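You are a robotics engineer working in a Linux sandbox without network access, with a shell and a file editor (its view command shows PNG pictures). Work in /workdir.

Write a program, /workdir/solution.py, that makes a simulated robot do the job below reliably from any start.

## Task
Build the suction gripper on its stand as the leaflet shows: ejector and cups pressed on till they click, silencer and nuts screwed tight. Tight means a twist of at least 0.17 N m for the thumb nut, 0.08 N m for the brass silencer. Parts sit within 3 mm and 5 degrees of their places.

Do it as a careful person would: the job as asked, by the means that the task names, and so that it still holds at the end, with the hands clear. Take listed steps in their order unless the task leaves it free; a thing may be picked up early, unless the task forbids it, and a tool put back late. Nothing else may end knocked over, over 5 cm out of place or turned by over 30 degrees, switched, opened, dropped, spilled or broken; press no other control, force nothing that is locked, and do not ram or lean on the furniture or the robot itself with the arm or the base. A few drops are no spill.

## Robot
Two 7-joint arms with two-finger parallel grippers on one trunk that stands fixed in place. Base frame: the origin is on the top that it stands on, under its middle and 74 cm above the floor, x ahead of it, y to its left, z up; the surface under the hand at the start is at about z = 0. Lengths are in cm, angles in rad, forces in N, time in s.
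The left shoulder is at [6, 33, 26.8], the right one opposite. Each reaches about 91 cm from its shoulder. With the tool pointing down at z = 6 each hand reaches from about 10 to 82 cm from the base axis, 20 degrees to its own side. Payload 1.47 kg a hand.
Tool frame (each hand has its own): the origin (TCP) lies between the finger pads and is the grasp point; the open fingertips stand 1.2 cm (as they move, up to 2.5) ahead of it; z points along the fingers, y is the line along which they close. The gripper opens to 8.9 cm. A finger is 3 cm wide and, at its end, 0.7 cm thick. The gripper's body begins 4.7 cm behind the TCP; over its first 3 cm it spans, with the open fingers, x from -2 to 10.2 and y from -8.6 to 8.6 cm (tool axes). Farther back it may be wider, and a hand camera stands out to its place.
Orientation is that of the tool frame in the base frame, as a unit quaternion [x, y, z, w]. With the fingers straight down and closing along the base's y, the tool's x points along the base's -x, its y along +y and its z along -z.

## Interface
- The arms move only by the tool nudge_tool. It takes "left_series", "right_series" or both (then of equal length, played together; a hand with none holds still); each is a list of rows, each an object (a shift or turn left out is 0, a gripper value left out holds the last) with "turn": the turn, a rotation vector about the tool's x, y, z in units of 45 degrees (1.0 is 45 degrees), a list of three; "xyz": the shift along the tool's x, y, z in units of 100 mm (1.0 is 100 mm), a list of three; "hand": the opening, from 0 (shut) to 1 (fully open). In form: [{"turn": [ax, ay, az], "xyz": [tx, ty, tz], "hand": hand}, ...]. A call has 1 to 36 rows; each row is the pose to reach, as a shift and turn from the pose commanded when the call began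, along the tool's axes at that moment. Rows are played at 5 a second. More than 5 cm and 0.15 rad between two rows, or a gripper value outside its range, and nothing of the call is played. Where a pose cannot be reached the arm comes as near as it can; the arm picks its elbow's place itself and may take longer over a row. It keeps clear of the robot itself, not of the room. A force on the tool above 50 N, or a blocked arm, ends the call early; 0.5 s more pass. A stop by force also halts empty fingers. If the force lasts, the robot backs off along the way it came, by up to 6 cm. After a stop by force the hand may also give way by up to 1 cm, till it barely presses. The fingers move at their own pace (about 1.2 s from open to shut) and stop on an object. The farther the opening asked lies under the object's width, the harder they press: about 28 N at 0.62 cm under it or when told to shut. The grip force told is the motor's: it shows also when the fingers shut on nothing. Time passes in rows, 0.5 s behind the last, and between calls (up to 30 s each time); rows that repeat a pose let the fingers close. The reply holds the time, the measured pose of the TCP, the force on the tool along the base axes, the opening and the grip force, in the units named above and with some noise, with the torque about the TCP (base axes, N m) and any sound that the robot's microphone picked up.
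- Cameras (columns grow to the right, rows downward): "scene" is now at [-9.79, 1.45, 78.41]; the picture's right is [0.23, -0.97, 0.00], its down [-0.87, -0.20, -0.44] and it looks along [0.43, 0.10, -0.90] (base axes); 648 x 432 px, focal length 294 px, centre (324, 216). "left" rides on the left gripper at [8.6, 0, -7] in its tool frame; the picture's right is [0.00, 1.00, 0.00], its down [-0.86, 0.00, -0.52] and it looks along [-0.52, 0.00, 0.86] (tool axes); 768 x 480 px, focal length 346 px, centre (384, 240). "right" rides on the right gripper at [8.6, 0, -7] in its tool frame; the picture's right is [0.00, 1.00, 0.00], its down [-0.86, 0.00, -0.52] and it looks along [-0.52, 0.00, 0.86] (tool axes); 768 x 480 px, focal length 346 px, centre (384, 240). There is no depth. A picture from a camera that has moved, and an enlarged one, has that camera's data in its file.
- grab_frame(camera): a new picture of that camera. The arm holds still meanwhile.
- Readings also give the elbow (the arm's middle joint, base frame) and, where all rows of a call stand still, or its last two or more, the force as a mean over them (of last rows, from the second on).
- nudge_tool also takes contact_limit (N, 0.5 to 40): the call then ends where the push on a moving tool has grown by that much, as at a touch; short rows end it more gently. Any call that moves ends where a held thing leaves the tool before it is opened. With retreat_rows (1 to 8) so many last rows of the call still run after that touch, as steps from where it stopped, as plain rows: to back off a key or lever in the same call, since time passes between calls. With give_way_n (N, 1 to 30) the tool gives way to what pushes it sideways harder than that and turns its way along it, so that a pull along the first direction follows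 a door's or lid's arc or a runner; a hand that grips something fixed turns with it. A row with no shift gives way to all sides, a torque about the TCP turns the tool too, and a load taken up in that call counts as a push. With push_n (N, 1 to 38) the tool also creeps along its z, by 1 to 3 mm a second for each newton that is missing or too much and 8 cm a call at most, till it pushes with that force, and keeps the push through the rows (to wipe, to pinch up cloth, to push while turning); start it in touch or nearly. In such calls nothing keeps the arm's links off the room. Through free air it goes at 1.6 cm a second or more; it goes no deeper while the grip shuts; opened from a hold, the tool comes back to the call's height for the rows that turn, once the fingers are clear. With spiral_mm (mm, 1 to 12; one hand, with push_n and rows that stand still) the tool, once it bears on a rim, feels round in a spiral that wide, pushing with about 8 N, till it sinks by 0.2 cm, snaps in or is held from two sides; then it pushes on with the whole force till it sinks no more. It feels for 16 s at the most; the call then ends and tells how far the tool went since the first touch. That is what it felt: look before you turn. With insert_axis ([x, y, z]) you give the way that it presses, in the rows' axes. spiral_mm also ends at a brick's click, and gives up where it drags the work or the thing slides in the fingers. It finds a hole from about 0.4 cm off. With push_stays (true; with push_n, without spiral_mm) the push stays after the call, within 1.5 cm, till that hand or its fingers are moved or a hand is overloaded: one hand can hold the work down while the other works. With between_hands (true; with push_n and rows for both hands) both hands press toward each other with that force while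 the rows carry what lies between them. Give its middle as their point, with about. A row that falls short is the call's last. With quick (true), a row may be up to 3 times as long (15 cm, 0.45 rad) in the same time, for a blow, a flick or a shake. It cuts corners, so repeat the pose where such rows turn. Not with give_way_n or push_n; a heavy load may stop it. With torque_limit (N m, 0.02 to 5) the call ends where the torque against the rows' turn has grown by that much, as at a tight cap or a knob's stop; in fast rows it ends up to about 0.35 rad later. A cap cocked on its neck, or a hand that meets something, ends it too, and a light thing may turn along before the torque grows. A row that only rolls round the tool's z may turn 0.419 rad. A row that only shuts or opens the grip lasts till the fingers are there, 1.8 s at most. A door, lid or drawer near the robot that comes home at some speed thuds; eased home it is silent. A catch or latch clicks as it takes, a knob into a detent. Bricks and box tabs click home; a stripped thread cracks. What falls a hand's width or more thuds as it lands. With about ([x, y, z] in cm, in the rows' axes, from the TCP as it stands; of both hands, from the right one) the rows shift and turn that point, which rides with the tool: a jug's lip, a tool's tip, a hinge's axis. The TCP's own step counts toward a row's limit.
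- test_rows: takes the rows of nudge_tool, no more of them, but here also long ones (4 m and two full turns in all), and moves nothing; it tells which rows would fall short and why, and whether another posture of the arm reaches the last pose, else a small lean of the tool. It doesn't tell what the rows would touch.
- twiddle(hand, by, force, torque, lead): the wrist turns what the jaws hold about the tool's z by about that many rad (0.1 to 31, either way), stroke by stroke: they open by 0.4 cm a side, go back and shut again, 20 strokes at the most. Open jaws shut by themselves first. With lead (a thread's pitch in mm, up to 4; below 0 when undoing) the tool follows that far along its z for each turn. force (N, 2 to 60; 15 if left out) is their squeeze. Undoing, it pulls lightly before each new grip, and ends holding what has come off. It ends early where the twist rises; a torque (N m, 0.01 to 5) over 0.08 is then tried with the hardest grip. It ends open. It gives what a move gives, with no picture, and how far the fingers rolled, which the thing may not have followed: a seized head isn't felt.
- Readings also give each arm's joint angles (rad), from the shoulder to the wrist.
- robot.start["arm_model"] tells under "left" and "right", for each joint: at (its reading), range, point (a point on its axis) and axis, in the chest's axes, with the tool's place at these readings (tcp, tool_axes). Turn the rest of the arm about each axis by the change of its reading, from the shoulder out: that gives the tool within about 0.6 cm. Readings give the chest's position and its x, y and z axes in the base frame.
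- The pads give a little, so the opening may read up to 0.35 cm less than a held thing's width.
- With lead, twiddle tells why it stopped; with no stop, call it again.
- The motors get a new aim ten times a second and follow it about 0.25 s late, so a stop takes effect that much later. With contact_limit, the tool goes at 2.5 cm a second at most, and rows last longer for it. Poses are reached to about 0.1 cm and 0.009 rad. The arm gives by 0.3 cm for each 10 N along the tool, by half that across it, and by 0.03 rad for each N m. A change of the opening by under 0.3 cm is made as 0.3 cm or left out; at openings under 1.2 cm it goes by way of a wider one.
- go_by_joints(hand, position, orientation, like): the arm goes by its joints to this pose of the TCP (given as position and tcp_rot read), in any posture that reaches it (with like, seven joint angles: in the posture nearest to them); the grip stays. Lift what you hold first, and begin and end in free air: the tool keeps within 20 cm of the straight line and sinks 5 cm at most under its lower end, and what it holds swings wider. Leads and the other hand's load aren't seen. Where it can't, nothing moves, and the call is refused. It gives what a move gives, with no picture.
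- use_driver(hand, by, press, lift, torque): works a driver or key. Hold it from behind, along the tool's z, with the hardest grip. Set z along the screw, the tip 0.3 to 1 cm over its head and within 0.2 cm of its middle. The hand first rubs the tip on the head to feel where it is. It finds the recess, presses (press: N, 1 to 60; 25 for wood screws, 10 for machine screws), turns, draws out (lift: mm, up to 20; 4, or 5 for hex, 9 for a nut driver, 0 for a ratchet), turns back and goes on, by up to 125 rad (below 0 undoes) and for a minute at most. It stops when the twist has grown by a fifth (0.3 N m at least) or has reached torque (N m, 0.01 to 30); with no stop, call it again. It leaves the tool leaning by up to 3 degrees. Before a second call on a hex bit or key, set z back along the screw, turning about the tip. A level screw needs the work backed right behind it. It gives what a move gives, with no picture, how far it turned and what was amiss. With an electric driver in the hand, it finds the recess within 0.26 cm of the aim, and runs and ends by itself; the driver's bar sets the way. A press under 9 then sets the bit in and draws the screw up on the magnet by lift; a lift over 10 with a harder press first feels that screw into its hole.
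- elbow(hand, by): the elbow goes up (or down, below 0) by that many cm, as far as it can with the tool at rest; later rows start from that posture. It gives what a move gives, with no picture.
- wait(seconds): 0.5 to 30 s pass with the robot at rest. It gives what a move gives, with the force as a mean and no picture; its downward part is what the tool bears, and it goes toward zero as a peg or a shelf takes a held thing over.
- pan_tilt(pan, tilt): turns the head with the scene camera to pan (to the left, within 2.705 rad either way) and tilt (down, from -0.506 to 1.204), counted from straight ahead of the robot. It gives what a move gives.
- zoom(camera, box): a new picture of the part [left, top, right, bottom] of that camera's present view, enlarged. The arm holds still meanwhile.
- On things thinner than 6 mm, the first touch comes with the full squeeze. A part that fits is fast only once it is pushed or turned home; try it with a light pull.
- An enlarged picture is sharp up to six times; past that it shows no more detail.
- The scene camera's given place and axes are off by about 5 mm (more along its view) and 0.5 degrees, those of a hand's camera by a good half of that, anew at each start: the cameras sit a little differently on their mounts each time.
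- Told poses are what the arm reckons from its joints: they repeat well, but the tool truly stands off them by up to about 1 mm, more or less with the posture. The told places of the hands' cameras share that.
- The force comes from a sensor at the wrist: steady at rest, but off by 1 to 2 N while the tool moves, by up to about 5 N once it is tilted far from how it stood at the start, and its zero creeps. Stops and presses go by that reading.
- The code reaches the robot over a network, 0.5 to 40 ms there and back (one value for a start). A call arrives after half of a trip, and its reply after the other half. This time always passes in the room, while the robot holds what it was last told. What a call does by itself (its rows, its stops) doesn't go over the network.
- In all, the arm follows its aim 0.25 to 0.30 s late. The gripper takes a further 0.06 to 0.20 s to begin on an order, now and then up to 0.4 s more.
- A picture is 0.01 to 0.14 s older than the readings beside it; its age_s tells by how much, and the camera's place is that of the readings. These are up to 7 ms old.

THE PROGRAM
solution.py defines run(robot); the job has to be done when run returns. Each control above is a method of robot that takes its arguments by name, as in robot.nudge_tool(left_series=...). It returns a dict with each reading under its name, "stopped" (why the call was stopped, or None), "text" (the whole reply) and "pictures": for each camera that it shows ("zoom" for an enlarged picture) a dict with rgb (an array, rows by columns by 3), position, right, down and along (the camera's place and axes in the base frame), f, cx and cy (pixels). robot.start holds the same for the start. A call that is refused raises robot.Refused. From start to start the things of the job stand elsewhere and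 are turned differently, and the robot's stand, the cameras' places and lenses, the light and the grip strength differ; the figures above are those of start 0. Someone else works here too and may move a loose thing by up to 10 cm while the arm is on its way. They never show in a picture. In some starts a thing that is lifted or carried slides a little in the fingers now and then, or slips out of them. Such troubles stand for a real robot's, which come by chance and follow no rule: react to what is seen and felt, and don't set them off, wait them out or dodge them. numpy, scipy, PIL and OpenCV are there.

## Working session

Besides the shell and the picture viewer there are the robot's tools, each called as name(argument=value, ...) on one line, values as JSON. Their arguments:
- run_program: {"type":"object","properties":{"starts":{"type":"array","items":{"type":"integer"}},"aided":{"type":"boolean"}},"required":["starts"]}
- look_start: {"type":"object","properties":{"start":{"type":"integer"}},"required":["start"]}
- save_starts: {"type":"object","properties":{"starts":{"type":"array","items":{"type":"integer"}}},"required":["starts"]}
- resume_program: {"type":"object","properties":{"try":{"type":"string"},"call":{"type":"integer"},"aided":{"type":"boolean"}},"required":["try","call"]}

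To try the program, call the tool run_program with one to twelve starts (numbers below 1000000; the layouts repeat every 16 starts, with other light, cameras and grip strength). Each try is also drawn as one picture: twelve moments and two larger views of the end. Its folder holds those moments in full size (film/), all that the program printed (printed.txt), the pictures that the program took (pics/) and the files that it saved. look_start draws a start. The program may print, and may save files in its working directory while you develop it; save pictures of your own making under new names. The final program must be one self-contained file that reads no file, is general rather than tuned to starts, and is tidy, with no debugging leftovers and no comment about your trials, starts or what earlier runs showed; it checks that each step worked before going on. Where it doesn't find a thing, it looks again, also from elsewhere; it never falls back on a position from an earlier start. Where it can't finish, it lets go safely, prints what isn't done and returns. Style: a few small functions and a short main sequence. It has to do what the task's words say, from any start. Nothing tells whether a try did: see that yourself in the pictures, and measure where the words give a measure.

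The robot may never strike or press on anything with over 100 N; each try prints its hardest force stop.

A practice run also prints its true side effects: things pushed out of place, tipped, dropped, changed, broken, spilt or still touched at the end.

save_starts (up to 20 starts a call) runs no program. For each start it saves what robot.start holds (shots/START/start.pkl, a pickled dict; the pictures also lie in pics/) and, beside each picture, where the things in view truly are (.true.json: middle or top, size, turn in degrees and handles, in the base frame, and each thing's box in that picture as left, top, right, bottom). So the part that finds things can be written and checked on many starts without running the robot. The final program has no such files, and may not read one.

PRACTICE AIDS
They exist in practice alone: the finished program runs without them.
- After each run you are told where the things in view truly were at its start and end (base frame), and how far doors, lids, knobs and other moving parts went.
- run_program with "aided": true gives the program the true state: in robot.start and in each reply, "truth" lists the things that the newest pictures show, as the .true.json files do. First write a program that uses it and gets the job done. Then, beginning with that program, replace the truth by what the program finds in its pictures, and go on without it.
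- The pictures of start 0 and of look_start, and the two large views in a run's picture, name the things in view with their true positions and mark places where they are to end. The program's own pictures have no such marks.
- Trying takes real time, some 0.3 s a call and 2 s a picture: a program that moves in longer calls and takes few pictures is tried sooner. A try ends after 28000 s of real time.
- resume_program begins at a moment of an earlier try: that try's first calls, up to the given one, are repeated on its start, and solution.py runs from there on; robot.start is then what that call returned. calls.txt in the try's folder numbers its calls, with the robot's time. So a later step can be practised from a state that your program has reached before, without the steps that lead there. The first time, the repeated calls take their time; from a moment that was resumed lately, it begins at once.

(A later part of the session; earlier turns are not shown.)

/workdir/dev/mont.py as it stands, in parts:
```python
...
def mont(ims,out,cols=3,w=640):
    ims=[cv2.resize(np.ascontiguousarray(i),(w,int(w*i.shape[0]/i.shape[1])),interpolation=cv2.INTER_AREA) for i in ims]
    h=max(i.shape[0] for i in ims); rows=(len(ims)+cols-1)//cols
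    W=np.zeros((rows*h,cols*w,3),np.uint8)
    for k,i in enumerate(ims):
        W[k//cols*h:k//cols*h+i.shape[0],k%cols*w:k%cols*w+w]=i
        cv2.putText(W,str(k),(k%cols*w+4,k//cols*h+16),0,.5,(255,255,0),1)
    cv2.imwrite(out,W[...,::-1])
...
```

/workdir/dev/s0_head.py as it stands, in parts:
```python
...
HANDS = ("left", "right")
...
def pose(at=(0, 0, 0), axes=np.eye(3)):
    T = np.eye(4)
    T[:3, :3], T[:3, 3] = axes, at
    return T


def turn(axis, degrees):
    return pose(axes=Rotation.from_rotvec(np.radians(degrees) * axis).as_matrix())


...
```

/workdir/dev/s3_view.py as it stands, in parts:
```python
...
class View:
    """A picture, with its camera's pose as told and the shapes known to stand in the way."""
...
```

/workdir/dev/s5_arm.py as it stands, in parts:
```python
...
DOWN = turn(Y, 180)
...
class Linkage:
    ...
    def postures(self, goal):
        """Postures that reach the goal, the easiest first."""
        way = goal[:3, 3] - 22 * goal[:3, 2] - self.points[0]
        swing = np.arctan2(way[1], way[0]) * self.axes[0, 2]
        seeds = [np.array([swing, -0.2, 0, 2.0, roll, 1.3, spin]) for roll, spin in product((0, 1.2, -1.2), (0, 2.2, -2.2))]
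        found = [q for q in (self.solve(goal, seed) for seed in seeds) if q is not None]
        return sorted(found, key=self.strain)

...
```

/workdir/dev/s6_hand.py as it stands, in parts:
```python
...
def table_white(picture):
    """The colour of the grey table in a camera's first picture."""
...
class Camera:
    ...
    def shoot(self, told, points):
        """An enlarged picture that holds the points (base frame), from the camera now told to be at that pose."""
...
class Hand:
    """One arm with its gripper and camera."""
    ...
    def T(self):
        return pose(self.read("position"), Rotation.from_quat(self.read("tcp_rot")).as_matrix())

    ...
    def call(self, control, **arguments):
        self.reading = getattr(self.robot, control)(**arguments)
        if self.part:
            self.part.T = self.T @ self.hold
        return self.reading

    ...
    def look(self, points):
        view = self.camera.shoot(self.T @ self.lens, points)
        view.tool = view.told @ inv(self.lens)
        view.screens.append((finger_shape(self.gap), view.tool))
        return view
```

```bash
cd /workdir; cat dev/s2_parts.py dev/s3_view.py
```

```text
# ---------------------------------------------------------------- the kit (z up as built, z = 0 at the foot)

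@dataclass(eq=False)
class Kind:
    name: str
    shape: Shape
    cue: int                # the colour by which it is first noticed
    rests: list             # the ways it can lie: (turn, the turn about z after which it looks the same)
    count: int = 1
    turns: tuple = (0,)     # the turns about its own z that leave it the same
    top_grips: tuple = ()   # grips from above: (point between the pads, closing axes, width)
    low_grips: tuple = ()   # grips that leave room for a grip from above


@dataclass(eq=False)
class Thing:
    kind: Kind
    T: np.ndarray
    loose: bool = True

    @property
    def middle(self):
        return apply(self.T, self.kind.shape.middle)

    @property
    def cloud(self):
        return apply(self.T, self.kind.shape.cloud)


PLATE_Z, STUD_Y, BAR_Z, BARB_X, COLLAR_Z, PORT_X, PORT_Z = 6.2, 6.4, 1.39, 5.0, 4.4, 1.3, 2.7
FLAT, ANY_TURN = np.eye(4), tuple(range(0, 360, 15))
ACROSS = [turn(Z, a)[:3, 1] for a in range(0, 180, 15)]

STAND = Kind("stand", Shape([
    (rect(5.5, 6.5), [(-0.3, 0), (0, 0.3), (0, 0.7), (-0.3, 1)], BLUE),
    (disc(), [(2.3, 1), (2.3, 4.2)], BLUE),
    (disc(), [(3.15, 4.2), (3.15, 5)], STEEL),
    (rect(3.2, 8.5), [(-0.2, 5), (0, 5.2), (0, 6), (-0.2, PLATE_Z)], STEEL),
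    (rect(2.235, 0.935, key=0.52), [(0.24, PLATE_Z), (0.24, 6.8), (0, 6.8), (0, 6.201)], DARK, STEEL),
    *[(disc(s * 1.1), [(0.28, 6.202), (0.28, 6.204)], DARK) for s in (1, -1)],
    *[(disc(0, s * STUD_Y), [(0.3, PLATE_Z), (0.3, 8.6), (0.2, 8.7)], STEEL) for s in (1, -1)],
    *[(disc(s * 4.3, t * 5.3, 12), [(0.48, 1), (0.45, 1.15)], STEEL) for s, t in product((1, -1), repeat=2)],
], 0.3), BLUE, [(FLAT, 360)])

HOLDER = Kind("holder", Shape([
    (rect(8.5, 8), [(0, 0), (0, 0.65), (-0.15, 0.8)], DARK),
    (disc(5.7, 2, 8, 0.5), [(0.78, 0.8), (0.78, 1.4), (0.55, 1.4), (0.55, 0.81)], DARK),
    (rect(2.28, 1, -2.75, -5.5, 0.55), [(0.2, 0.8), (0.2, 1.15), (0, 1.15), (0, 0.81)], DARK),
    *[(disc(x, y, 8), [(0.22, 0.8), (0.22, 1.25)], LIGHT) for x, y in product((-5.5, 0), (0, 5))],
], 0.4), DARK, [(FLAT, 360)])

LEAFLET = Kind("leaflet", Shape([(rect(0.05, 21), [(0, 0), (0, 29.7)], LIGHT)], 0.8), LIGHT, [(turn(Y, 27), 360)])

EJECTOR = Kind("ejector", Shape([
    (rect(2.2, 0.9, key=0.5), [(-0.08, 0), (0, 0.08), (0, 0.65)], DARK),
    (rect(2.6, 1.1), [(-0.1, 0.65), (0, 0.75), (0, 1.95), (-0.1, 2.05)], LIGHT),
    (disc(PORT_X, 0, 8, 0.5), [(0.86, 2.05), (0.86, PORT_Z), (0.64, PORT_Z), (0.52, 2.56), (0.52, 2.06)], STEEL, DARK),
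    (rect(0.7, 0.82, -1.5), [(0, 2.05), (0, 2.07)], DARK),
], 0.12), LIGHT, [(turn(axis, a), 360) for axis, a in ((X, 90), (X, -90), (X, 0), (Y, 90), (Y, -90), (Y, -168))],
    top_grips=[((x, 0, 1.55), [Y], 2.2) for x in (0, 0.9, -0.9)],
    low_grips=[((0, 0, 1.35), [X], 5.2), *[((x, 0, 1.35), [Y], 2.2) for x in (2, -2)]])

SILENCER = Kind("silencer", Shape([
    (disc(), [(0.34, 0), (0.44, 0.1), (0.44, 0.6)], BRASS),
    (disc(sides=6), [(0.825, 0.6), (0.925, 0.7), (0.925, 1), (0.825, 1.1)], BRASS),
    (disc(), [(0.8, 1.1), (0.8, 2.6), (0.68, 2.8)], BRASS),
], 0.1), BRASS, [(turn(X, 90), 360), (turn(X, 180), 60), (FLAT, 60)], turns=ANY_TURN,
    top_grips=[((0, 0, 2.3), ACROSS, 1.6)],
    low_grips=[((0, 0, 0.95), ACROSS, 1.85)])

ARM = Kind("cup arm", Shape([
    (rect(6.1, 0.79), [(0, 0), (0, BAR_Z)], RED),
    (disc(), [(0.365, BAR_Z), (0.365, BAR_Z + 0.002)], DARK),
    *[piece for s in (1, -1) for piece in (
        (disc(s * BARB_X, sides=6), [(0.67, BAR_Z), (0.67, 1.77)], STEEL),
        (disc(s * BARB_X, sides=12), [(0.3, 1.77), (0.3, 4.15)], STEEL),
        (disc(s * BARB_X, sides=16), [(0.55, 4.15), (0.64, 4.23), (0.64, 4.32), (0.55, COLLAR_Z), (0.29, COLLAR_Z),
                                      (0.29, 4.92), (0.18, 5.1)], BRASS))],
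], 0.2), RED, [(FLAT, 180), (turn(X, 92), 360)], count=2, turns=(0, 180),
    top_grips=[((x, 0, 1), [Y], 1.6) for x in (0, 1.5, -1.5)],
    low_grips=[((x, 0, 0.7), [Z], 1.4) for x in (2.6, -2.6)])

NUT = Kind("thumb nut", Shape([
    (disc(), [(0.33, 0.4), (0.33, 0), (0.69, 0), (0.69, 0.5), (1.205, 0.5), (1.205, 1.5), (0.33, 1.5), (0.33, 1)], DARK),
], 0.1), DARK, [(FLAT, 1), (turn(X, 180), 1), (turn(X, 90), 360)], count=2, turns=ANY_TURN,
    top_grips=[((0, 0, 1.15), ACROSS, 2.4)],
    low_grips=[((0, 0, 0.15), ACROSS, 1.4)])

CUP = Kind("suction cup", Shape([
    (disc(), [(0.3, 0.33), (0.43, 0), (0.69, 0), (0.69, 0.88), (1.055, 1.05), (0.78, 1.33), (1.055, 1.55), (0.78, 1.8),
              (1.11, 2.2), (0.19, 1.95), (0.19, 1.6)], BLUE, DARK),
], 0.1), BLUE, [(FLAT, 1), (turn(X, 180), 1), (turn(X, 88), 360), (turn(X, 70), 360)], count=4, turns=ANY_TURN,
    top_grips=[((0, 0, 1.7), ACROSS, 2.2)],
    low_grips=[((0, 0, 0.4), ACROSS, 1.4)])

PARTS = (EJECTOR, SILENCER, ARM, NUT, CUP)


# ---------------------------------------------------------------- seeing

class View:
    """A picture, with its camera's pose as told and the shapes known to stand in the way."""

    def __init__(self, picture, white, mount=np.eye(4)):
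        self.rgb = picture["rgb"].astype(np.float32) / np.float32(white)
        self.f, self.centre = picture["f"], np.array([picture["cx"], picture["cy"]]) - 0.5
        axes = np.c_[picture["right"], picture["down"], picture["along"]]
        self.told = pose(picture["position"], Rotation.from_matrix(axes).as_matrix())
        self.camera = self.told @ mount
        self.screens, self.blurs = [], {}

    def pixels(self, points):
        return self.f * points[..., :2] / points[..., 2:] + self.centre

    def rays(self, pixels):
        return np.c_[(pixels - self.centre) / self.f, np.ones(len(pixels))]

    def shows(self, points):
        """Which points of the camera's frame are in the picture and not behind a screen."""
        uv = self.pixels(points)
        ok = (points[:, 2] > 1) & (uv > 3).all(1) & (uv < np.array(self.rgb.shape[1::-1]) - 4).all(1)
        for shape, T in self.screens:
            ok &= shape.cast(inv(self.camera) @ T, points / points[:, 2:])[0] > points[:, 2]
        return ok

    def blurred(self, sigma):
        sigma = 2 ** (round(2 * np.log2(max(sigma, 1))) / 2)
        if sigma not in self.blurs:
            self.blurs[sigma] = cv2.GaussianBlur(np.log(self.rgb + 0.2), (0, 0), sigma)
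        return self.blurs[sigma]

    def edges(self, shape, T):
        """Index, pixel, picture normal and length (cm across the view) of the shape's visible edge points."""
        i = shape.edges_seen(T)
        i = i[self.shows(apply(T, shape.points[i]))]
        p = apply(T, shape.points[i])
        uv = self.pixels(p)
        way = (self.pixels(p + 0.01 * shape.tangents[i] @ T[:3, :3].T) - uv) * 100 * p[:, 2:] / self.f
        return i, uv, unit(way) @ [[0, 1], [-1, 0]], shape.lengths[i] * np.linalg.norm(way, axis=1)

    def match(self, shape, T, reach):
        """For each visible edge point, the best edge of the picture within reach (cm) and its weight."""
        i, uv, normal, length = self.edges(shape, T)
        if len(i) == 0:
            return i, uv, normal, length, length
        reach = max(3.0, reach * self.f / apply(T, shape.middle)[2])
        sigma, across = max(1.0, reach / 8), np.linspace(-reach, reach, 25)
        spots = uv[:, None] + across[:, None] * normal[:, None]

        def read(shift):
            q = (spots + sigma * shift[:, None]).astype(np.float32)
            return cv2.remap(self.blurred(sigma), q[..., 0], q[..., 1], cv2.INTER_LINEAR, None, cv2.BORDER_REPLICATE)

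        side = normal @ [[0, 1], [-1, 0]]
        a, b, c, d = (read(s * normal + 1.5 * t * side) for s, t in product((1, -1), repeat=2))
        rise = np.linalg.norm(a + b - c - d, axis=2) - np.linalg.norm(a - b + c - d, axis=2)
        peak = (rise[:, 1:-1] >= rise[:, :-2]) & (rise[:, 1:-1] > rise[:, 2:])
        strength = np.maximum(rise[:, 1:-1] - 0.03, 0) * peak
        strength = strength / (strength + 0.12)
        k = (strength * np.exp(-1.5 * (across[1:-1] / reach) ** 2)).argmax(1)
        row = np.arange(len(i))
        lo, mid, hi = (rise[row, k + j] for j in range(3))
        found = across[k + 1] + np.clip((hi - lo) / (4 * mid - 2 * lo - 2 * hi + 1e-9), -1, 1) * reach / 12
        return i, uv + found[:, None] * normal, normal, length, strength[row, k]


def adjust(shape, views, place, spread, reaches):
    """Finds the numbers x for which the shape's edges meet those of the pictures.

    place(x) gives the shape's pose in each view's camera frame, spread how far each number may be from 0.
    Returns x, the share of the edges that were met, and their length beyond what chance would meet."""
    x = np.zeros(len(spread))
    for reach in reaches:
        matches = [view.match(shape, T, reach) for view, T in zip(views, place(x))]
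        length, strength = (np.concatenate([m[k] for m in matches]) for k in (3, 4))

        def misses(x):
            points = [apply(T, shape.points[m[0]]) for T, m in zip(place(x), matches)]
            return np.concatenate([((v.pixels(p) - m[1]) * m[2]).sum(1) * p[:, 2] / v.f
                                   for v, p, m in zip(views, points, matches)])

        miss = misses(x)
        J = np.array([(misses(x + d) - miss) / 1e-4 for d in 1e-4 * np.eye(len(x))]).T
        change = 0 * x
        for width in reach * np.array([1, 0.5, 0.3, 0.25]):
            near = 1 / (1 + ((miss + J @ change) / width) ** 2)
            weighted = J.T * length * strength * near ** 2 / width ** 2
            change = -np.linalg.solve(weighted @ J + np.diag(np.power(spread, -2.0)), weighted @ miss + x / spread / spread)
        x = x + change
    met = (length * strength * near).sum()
    return x, met / (length.sum() + 1e-9), met - 0.2 * length.sum()
```

```bash
cd /workdir; cat dev/s5_arm.py dev/s6_hand.py dev/e5.py dev/mont.py
```

```text
# ---------------------------------------------------------------- the gripper and the arm as geometry

OPEN, PAD = 8.9, 1.6
DOWN = turn(Y, 180)
LENS_AXIS = np.array([-0.518, 0, 0.8555])


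def fingertip(gap):
    """How far the fingertips stand ahead of the TCP; they swing on 5.5 cm links."""
    return np.sqrt(5.5 ** 2 - (gap / 2 - 0.9) ** 2) - 3.0


def gripper_boxes(gap):
    """Boxes (low corner, high corner) round the gripper, in the tool's frame."""
    g, tip = gap / 2, fingertip(gap)
    finger = [((-PAD, g, tip - 4.2), (PAD, g + 0.7, tip)),
              ((-0.95, g, tip - 4.2), (0.95, g + 1.35, tip - 0.85)),
              ((-1.5, min(g, 1.2), -5), (1.5, g + 2.3, tip - 3.95)),
              ((-0.9, g, -5), (0.9, g + 3.4, tip - 5)),
              ((-0.9, 3, -9), (0.9, g + 5.2 - 0.1 * gap, tip - 5.9))]
    mirrored = [((a[0], -b[1], a[2]), (b[0], -a[1], b[2])) for a, b in finger]
    body = [((-2.5, -5.2, -8), (2.5, 5.2, -4.6)), ((-3.8, -5.2, -18), (3.8, 5.2, -8)),
            ((-5.6, -1.7, -12.5), (0, 1.7, -7.9)), ((0, -1.4, -13), (10.6, 1.4, -8)), ((6.8, -1.4, -10), (10.6, 1.4, -6.2))]
    return np.array(finger + mirrored + body)


def box_distance(boxes, points):
    """The least distance of the points from the boxes; below 0 inside."""
    out = np.abs(points[:, None] - boxes.mean(1)) - (boxes[:, 1] - boxes[:, 0]) / 2
    return (np.linalg.norm(np.maximum(out, 0), axis=2) + np.minimum(out.max(2), 0)).min(initial=np.inf)


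def box_points(boxes, n=2):
    shares = np.array(list(product(np.linspace(0, 1, n), repeat=3)))
    return (boxes[:, :1] + shares * (boxes[:, 1:] - boxes[:, :1])).reshape(-1, 3)


def finger_shape(gap, margin=0.12):
    """The fingers as a camera sees them, a little enlarged."""
    return Shape([(rect(*(b - a)[:2] / 2, *(a + b)[:2] / 2), [(margin, a[2]), (margin, b[2] + margin)], DARK)
                  for a, b in gripper_boxes(gap)[[0, 1, 2, 5, 6, 7]]], 5)


class Linkage:
    """Joint angles to tool pose and back, for one arm."""

    def __init__(self, start, name):
        model, chest = start["arm_model"][name], np.array(start["chest position"])
        self.at, self.limits = np.array(model["at"]), np.array(model["range"])
        self.points, self.axes = np.array(model["point"]) + chest, unit(np.array(model["axis"]))
        self.tool = pose(model["tcp"] + chest, Rotation.from_quat(start[name + "_tcp_rot"]).as_matrix())

    def forward(self, q):
        """The tool's pose, and a point and the direction of each joint's axis."""
        T, points, axes = np.eye(4), [], []
        for point, axis, R in zip(self.points, self.axes, Rotation.from_rotvec(self.axes * (q - self.at)[:, None]).as_matrix()):
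            points.append(apply(T, point))
            axes.append(T[:3, :3] @ axis)
            T = T @ pose(point - R @ point, R)
        return T @ self.tool, np.array(points), np.array(axes)

    def solve(self, goal, q):
        """Joint angles near q that reach the goal well inside their limits, or None."""
        ease = np.array([1, 1, 0.25, 1, 1, 1, 1])
        for _ in range(40):
            T, points, axes = self.forward(q)
            miss = np.r_[(goal - T)[:3, 3] / 30, cv2.Rodrigues(goal[:3, :3] @ T[:3, :3].T)[0][:, 0]]
            if np.abs(miss).max() < 2e-3:
                return q if q[3] > 0.65 else None
            J = np.r_[np.cross(axes, T[:3, 3] - points).T / 30, axes.T]
            change = ease * (J.T @ np.linalg.solve(J * ease @ J.T + 1e-3 * np.eye(6), miss))
            q = np.clip(q + change / max(1, np.abs(change).max() / 0.5), self.limits[:, 0] + 0.15, self.limits[:, 1] - 0.15)
        return None

    def postures(self, goal):
        """Postures that reach the goal, the easiest first."""
        way = goal[:3, 3] - 22 * goal[:3, 2] - self.points[0]
        swing = np.arctan2(way[1], way[0]) * self.axes[0, 2]
        seeds = [np.array([swing, -0.2, 0, 2.0, roll, 1.3, spin]) for roll, spin in product((0, 1.2, -1.2), (0, 2.2, -2.2))]
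        found = [q for q in (self.solve(goal, seed) for seed in seeds) if q is not None]
        return sorted(found, key=self.strain)

    def strain(self, q):
        room = np.minimum(q - self.limits[:, 0], self.limits[:, 1] - q)
        return 4 * np.maximum(0.55 - room, 0).sum() + abs(q[2]) + 0.3 * abs(q[4]) + 3 * max(0, 0.35 - abs(q[5]))

    def balls(self, q):
        """The tool's pose, and the middles of balls of 6.5 cm radius that cover the arm from shoulder to flange."""
        T, p, axes = self.forward(q)
        bend = p[4] + axes[4] * ((p[3] - p[4]) @ axes[4])
        chain = [p[1], p[2], p[3], (3 * bend + p[4]) / 4, p[4], apply(T, -25 * Z), apply(T, -16 * Z)]
        return T, np.concatenate([np.linspace(a, b, 4)[1:] for a, b in zip(chain, chain[1:])])


# ---------------------------------------------------------------- the robot

def table_white(picture):
    """The colour of the grey table in a camera's first picture."""
    rgb = picture["rgb"].astype(float)
    rows, columns = rgb.shape[:2]
    rgb = (rgb[:rows // 3] if picture["position"][0] > 0 else rgb[rows // 3:2 * rows // 3, columns // 4:-columns // 4]).reshape(-1, 3)
    level = rgb.mean(1)
    return np.median(rgb[(np.ptp(rgb, axis=1) < 0.15 * level) & (level > 0.7 * np.percentile(level, 70))], axis=0)


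class Camera:
    def __init__(self, robot, name):
        first = robot.start["pictures"][name]
        self.robot, self.name, self.white = robot, name, table_white(first)
        self.first, self.size = View(first, self.white), np.array(first["rgb"].shape[1::-1])
        self.mount = np.eye(4)      # the true camera in the frame of the told one

    def shoot(self, told, points):
        """An enlarged picture that holds the points (base frame), from the camera now told to be at that pose."""
        points = apply(inv(told @ self.mount), points)
        uv = np.clip(self.first.pixels(points[points[:, 2] > 1]), 0, self.size)
        half = self.size / 2 * np.clip((np.ptp(uv, axis=0) / self.size).max(), 1 / 6, 0.98)
        middle = np.clip((uv.min(0) + uv.max(0)) / 2, half, self.size - half)
        box = [int(v) for v in (*(middle - half), *(middle + half))]
        return View(self.robot.zoom(camera=self.name, box=box)["pictures"]["zoom"], self.white, self.mount)


class Hand:
    """One arm with its gripper and camera."""

    def __init__(self, robot, name):
        self.robot, self.name, self.reading = robot, name, robot.start
        self.side = 1 if name == "left" else -1
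        self.linkage, self.camera = Linkage(robot.start, name), Camera(robot, name)
        self.lens = inv(self.T) @ self.camera.first.told
        self.part = self.hold = None        # the thing held and its pose in the tool's frame

    def read(self, what):
        return np.array(self.reading[f"{self.name}_{what}"])

    @property
    def T(self):
        return pose(self.read("position"), Rotation.from_quat(self.read("tcp_rot")).as_matrix())

    @property
    def q(self):
        return self.read("joint angles")

    @property
    def gap(self):
        return float(self.read("finger_gap"))

    def call(self, control, **arguments):
        self.reading = getattr(self.robot, control)(**arguments)
        if self.part:
            self.part.T = self.T @ self.hold
        return self.reading

    def play(self, steps, gap=None, **options):
        grip = {} if gap is None else {"hand": float(np.clip(gap / OPEN, 0, 1))}
        rows = [{"xyz": list(s[:3] / 10), "turn": list(s[3:] / (np.pi / 4)), **grip} for s in steps]
        return self.call("nudge_tool", **{self.name + "_series": rows}, **options)

    def move(self, goal, pace=2.5, gap=None, **options):
        """A straight move, pace cm a row; tells why it was stopped, if it was."""
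        way = between(self.T, goal)
        rows = int(min(33, max(np.linalg.norm(way[:3]) / pace, np.linalg.norm(way[3:]) / 0.1))) + 1
        shares = [*np.linspace(0, 1, rows + 1)[1:], 1, 1]
        return self.play([way * share for share in shares], gap, **options)["stopped"]

    def grip(self, gap):
        self.play(np.zeros((3, 6)), gap)

    def look(self, points):
        view = self.camera.shoot(self.T @ self.lens, points)
        view.tool = view.told @ inv(self.lens)
        view.screens.append((finger_shape(self.gap), view.tool))
        return view

import pickle,time
def run(robot):
    log=[]
    z=robot.zoom
    class R:
        def __getattr__(s,k): return getattr(robot,k)
        def zoom(s,**k):
            r=robot.zoom(**k); log.append(dict(r['pictures']['zoom'],hand=k['camera'])); return r
    rb=R()
    H=[Hand(rb,n) for n in HANDS]
    for h in sorted(H,key=lambda h:-h.side*h.T[1,3]):
        h.call('wait',seconds=.5)
        G=pose((30,h.side*44,32))@turn(Z,-h.side*90)@DOWN
        t=time.time(); Q=h.linkage.postures(G); 
        h.call('go_by_joints',hand=h.name,position=list(G[:3,3]),orientation=list(Rotation.from_matrix(G[:3,:3]).as_quat()),like=list(Q[0]))
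        print(h.name,len(Q),Q[0].round(2),h.q,h.reading['time_s'],round(time.time()-t,2),h.camera.white)
    c=Camera(rb,'scene'); print(c.white)
    r=robot.pan_tilt(pan=0,tilt=1.1); print(r['pictures'].keys())
    p=robot.grab_frame(camera='scene')['pictures']['scene']; log.append(dict(p,hand='scene'))
    told=View(p,c.white).told
    for y in (-26,0,26):
        c.shoot(told,np.array([(x,y+dy,0) for x in (4,57) for dy in (-22,22)]))
    pickle.dump(log,open('log.pkl','wb'))
import sys,pickle,numpy as np,cv2
def mont(ims,out,cols=3,w=640):
    ims=[cv2.resize(np.ascontiguousarray(i),(w,int(w*i.shape[0]/i.shape[1])),interpolation=cv2.INTER_AREA) for i in ims]
    h=max(i.shape[0] for i in ims); rows=(len(ims)+cols-1)//cols
    W=np.zeros((rows*h,cols*w,3),np.uint8)
    for k,i in enumerate(ims):
        W[k//cols*h:k//cols*h+i.shape[0],k%cols*w:k%cols*w+w]=i
        cv2.putText(W,str(k),(k%cols*w+4,k//cols*h+16),0,.5,(255,255,0),1)
    cv2.imwrite(out,W[...,::-1])
if __name__=='__main__':
    L=pickle.load(open(sys.argv[1],'rb'))
    idx=eval(sys.argv[2]) if len(sys.argv)>2 else range(len(L))
    mont([L[i]['rgb'] for i in idx],'pics/m.png',int(sys.argv[3]) if len(sys.argv)>3 else 3,int(sys.argv[4]) if len(sys.argv)>4 else 640)
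```

View /workdir/start0/pics/000_scene.png

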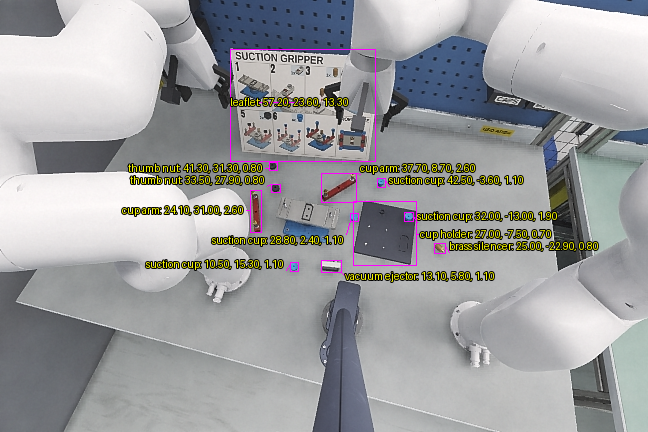

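```bash
cd /workdir; python3 -c "
import pickle,sys
sys.path.insert(0,'dev')
from mont import mont
L=pickle.load(open('runs/008_start0/log.pkl','rb'))+pickle.load(open('runs/008_start4/log.pkl','rb'))
print([ (l['rgb'].shape,round(l['f'])) for l in L])
mont([l['rgb'] for l in L],'pics/m.png',2,760)"; cat runs/008_start0/printed.txt
```

```text
[((432, 648, 3), 294), ((432, 648, 3), 790), ((432, 648, 3), 788), ((432, 648, 3), 790), ((432, 648, 3), 253), ((432, 648, 3), 790), ((432, 648, 3), 790), ((432, 648, 3), 790)]
left 7 [-0.43 -0.74  0.    2.4   0.    1.48  1.14] [-4.310e-01 -7.490e-01  0.000e+00  2.403e+00  2.000e-03  1.482e+00
  1.134e+00] 3.6 3.56 [140. 144. 147.]
right 7 [-0.43 -0.74  0.    2.4   0.    1.48  1.14] [-0.443 -0.745  0.009  2.403  0.005  1.482  1.136] 9.3 8.86 [154. 157. 156.]
[163. 165. 166.]
dict_keys([])
```

View /workdir/pics/m.png

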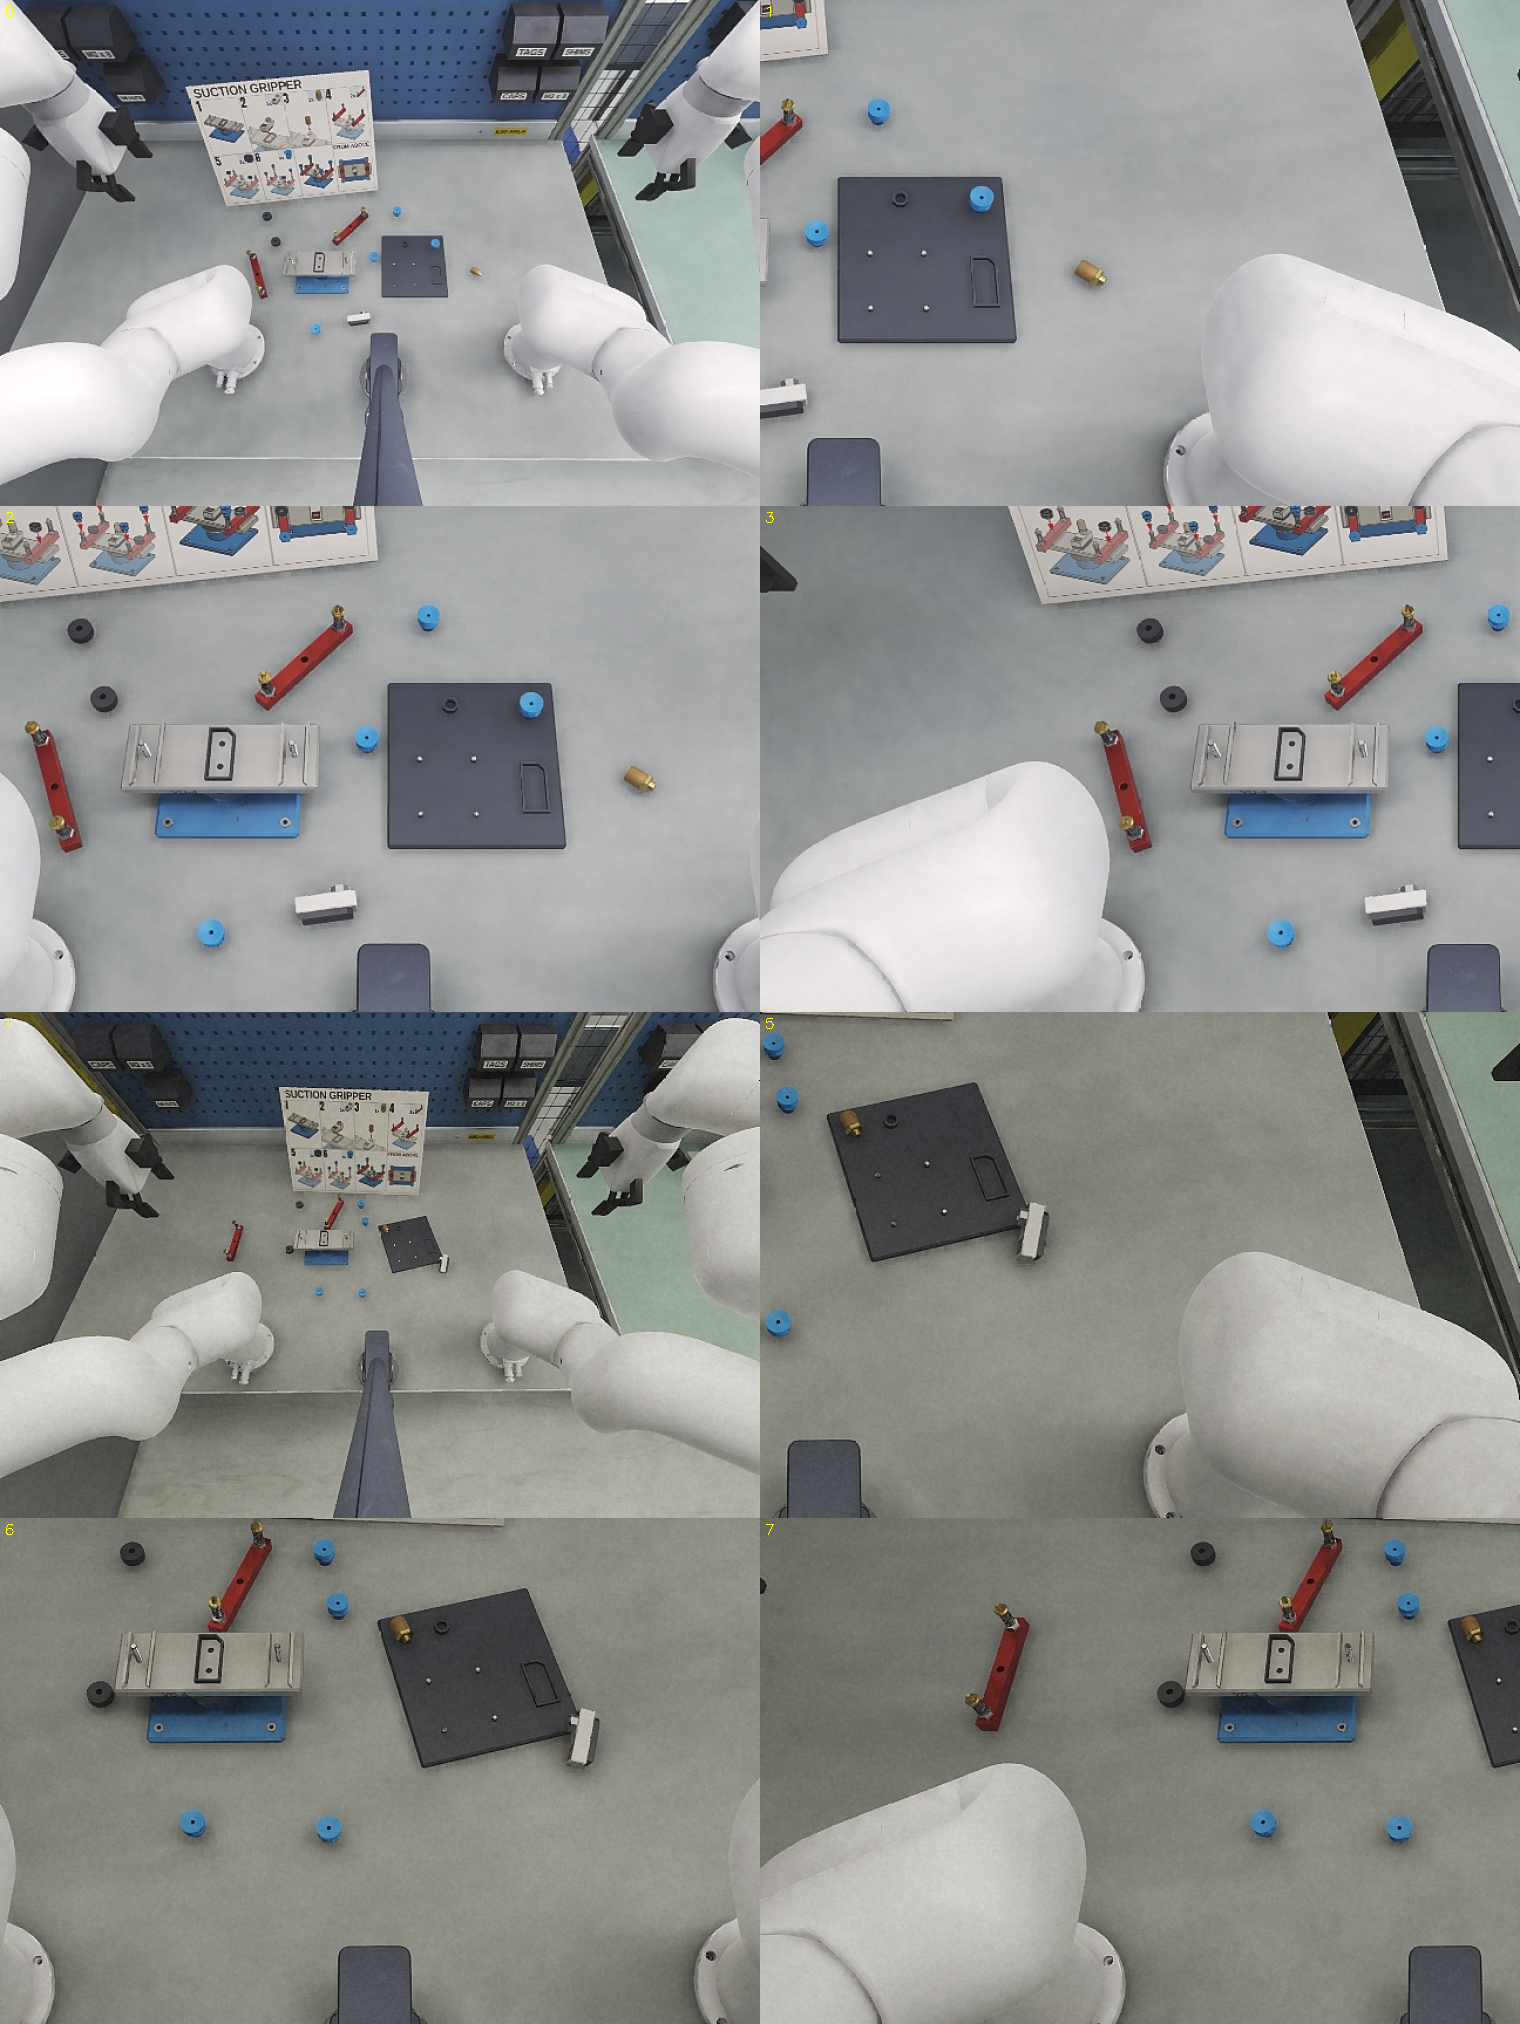

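```bash
cd /workdir; cat > dev/e5.py <<'EOF'

import pickle,time
def run(robot):
    log=[]
    class R:
        def __getattr__(s,k): return getattr(robot,k)
        def zoom(s,**k):
            r=robot.zoom(**k); log.append(dict(r['pictures']['zoom'],hand=k['camera'])); return r
    rb=R()
    H=[Hand(rb,n) for n in HANDS]
    for h in sorted(H,key=lambda h:-h.side*h.T[1,3]):
        h.call('wait',seconds=.5)
        G=pose((30,h.side*44,32))@turn(Z,-h.side*90)@DOWN
        Q=h.linkage.postures(G); 
        h.call('go_by_joints',hand=h.name,position=list(G[:3,3]),orientation=list(Rotation.from_matrix(G[:3,:3]).as_quat()),like=list(Q[0]))
    c=Camera(rb,'scene')
    r=robot.pan_tilt(pan=0,tilt=1.1)
    p=robot.grab_frame(camera='scene')['pictures']['scene']; log.append(dict(p,hand='scene'))
    told=View(p,c.white).told
    for y in (-24,0,24):
        c.shoot(told,np.array([(x,y+dy,0) for x in (3,60) for dy in (-22,22)]))
    for h in H:
        h.look(np.array([(x,h.side*y,0) for x in (5,58) for y in (0,46)]))
    pickle.dump(dict(log=log,white={n:table_white(robot.start['pictures'][n]) for n in ('scene','left','right')}),open('log.pkl','wb'))
EOF
cat dev/s0_head.py dev/s1_mesh.py dev/s2_parts.py dev/s3_view.py dev/s5_arm.py dev/s6_hand.py dev/e5.py > solution.py; python3 -c "import solution"
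```

```text
(no output)
```

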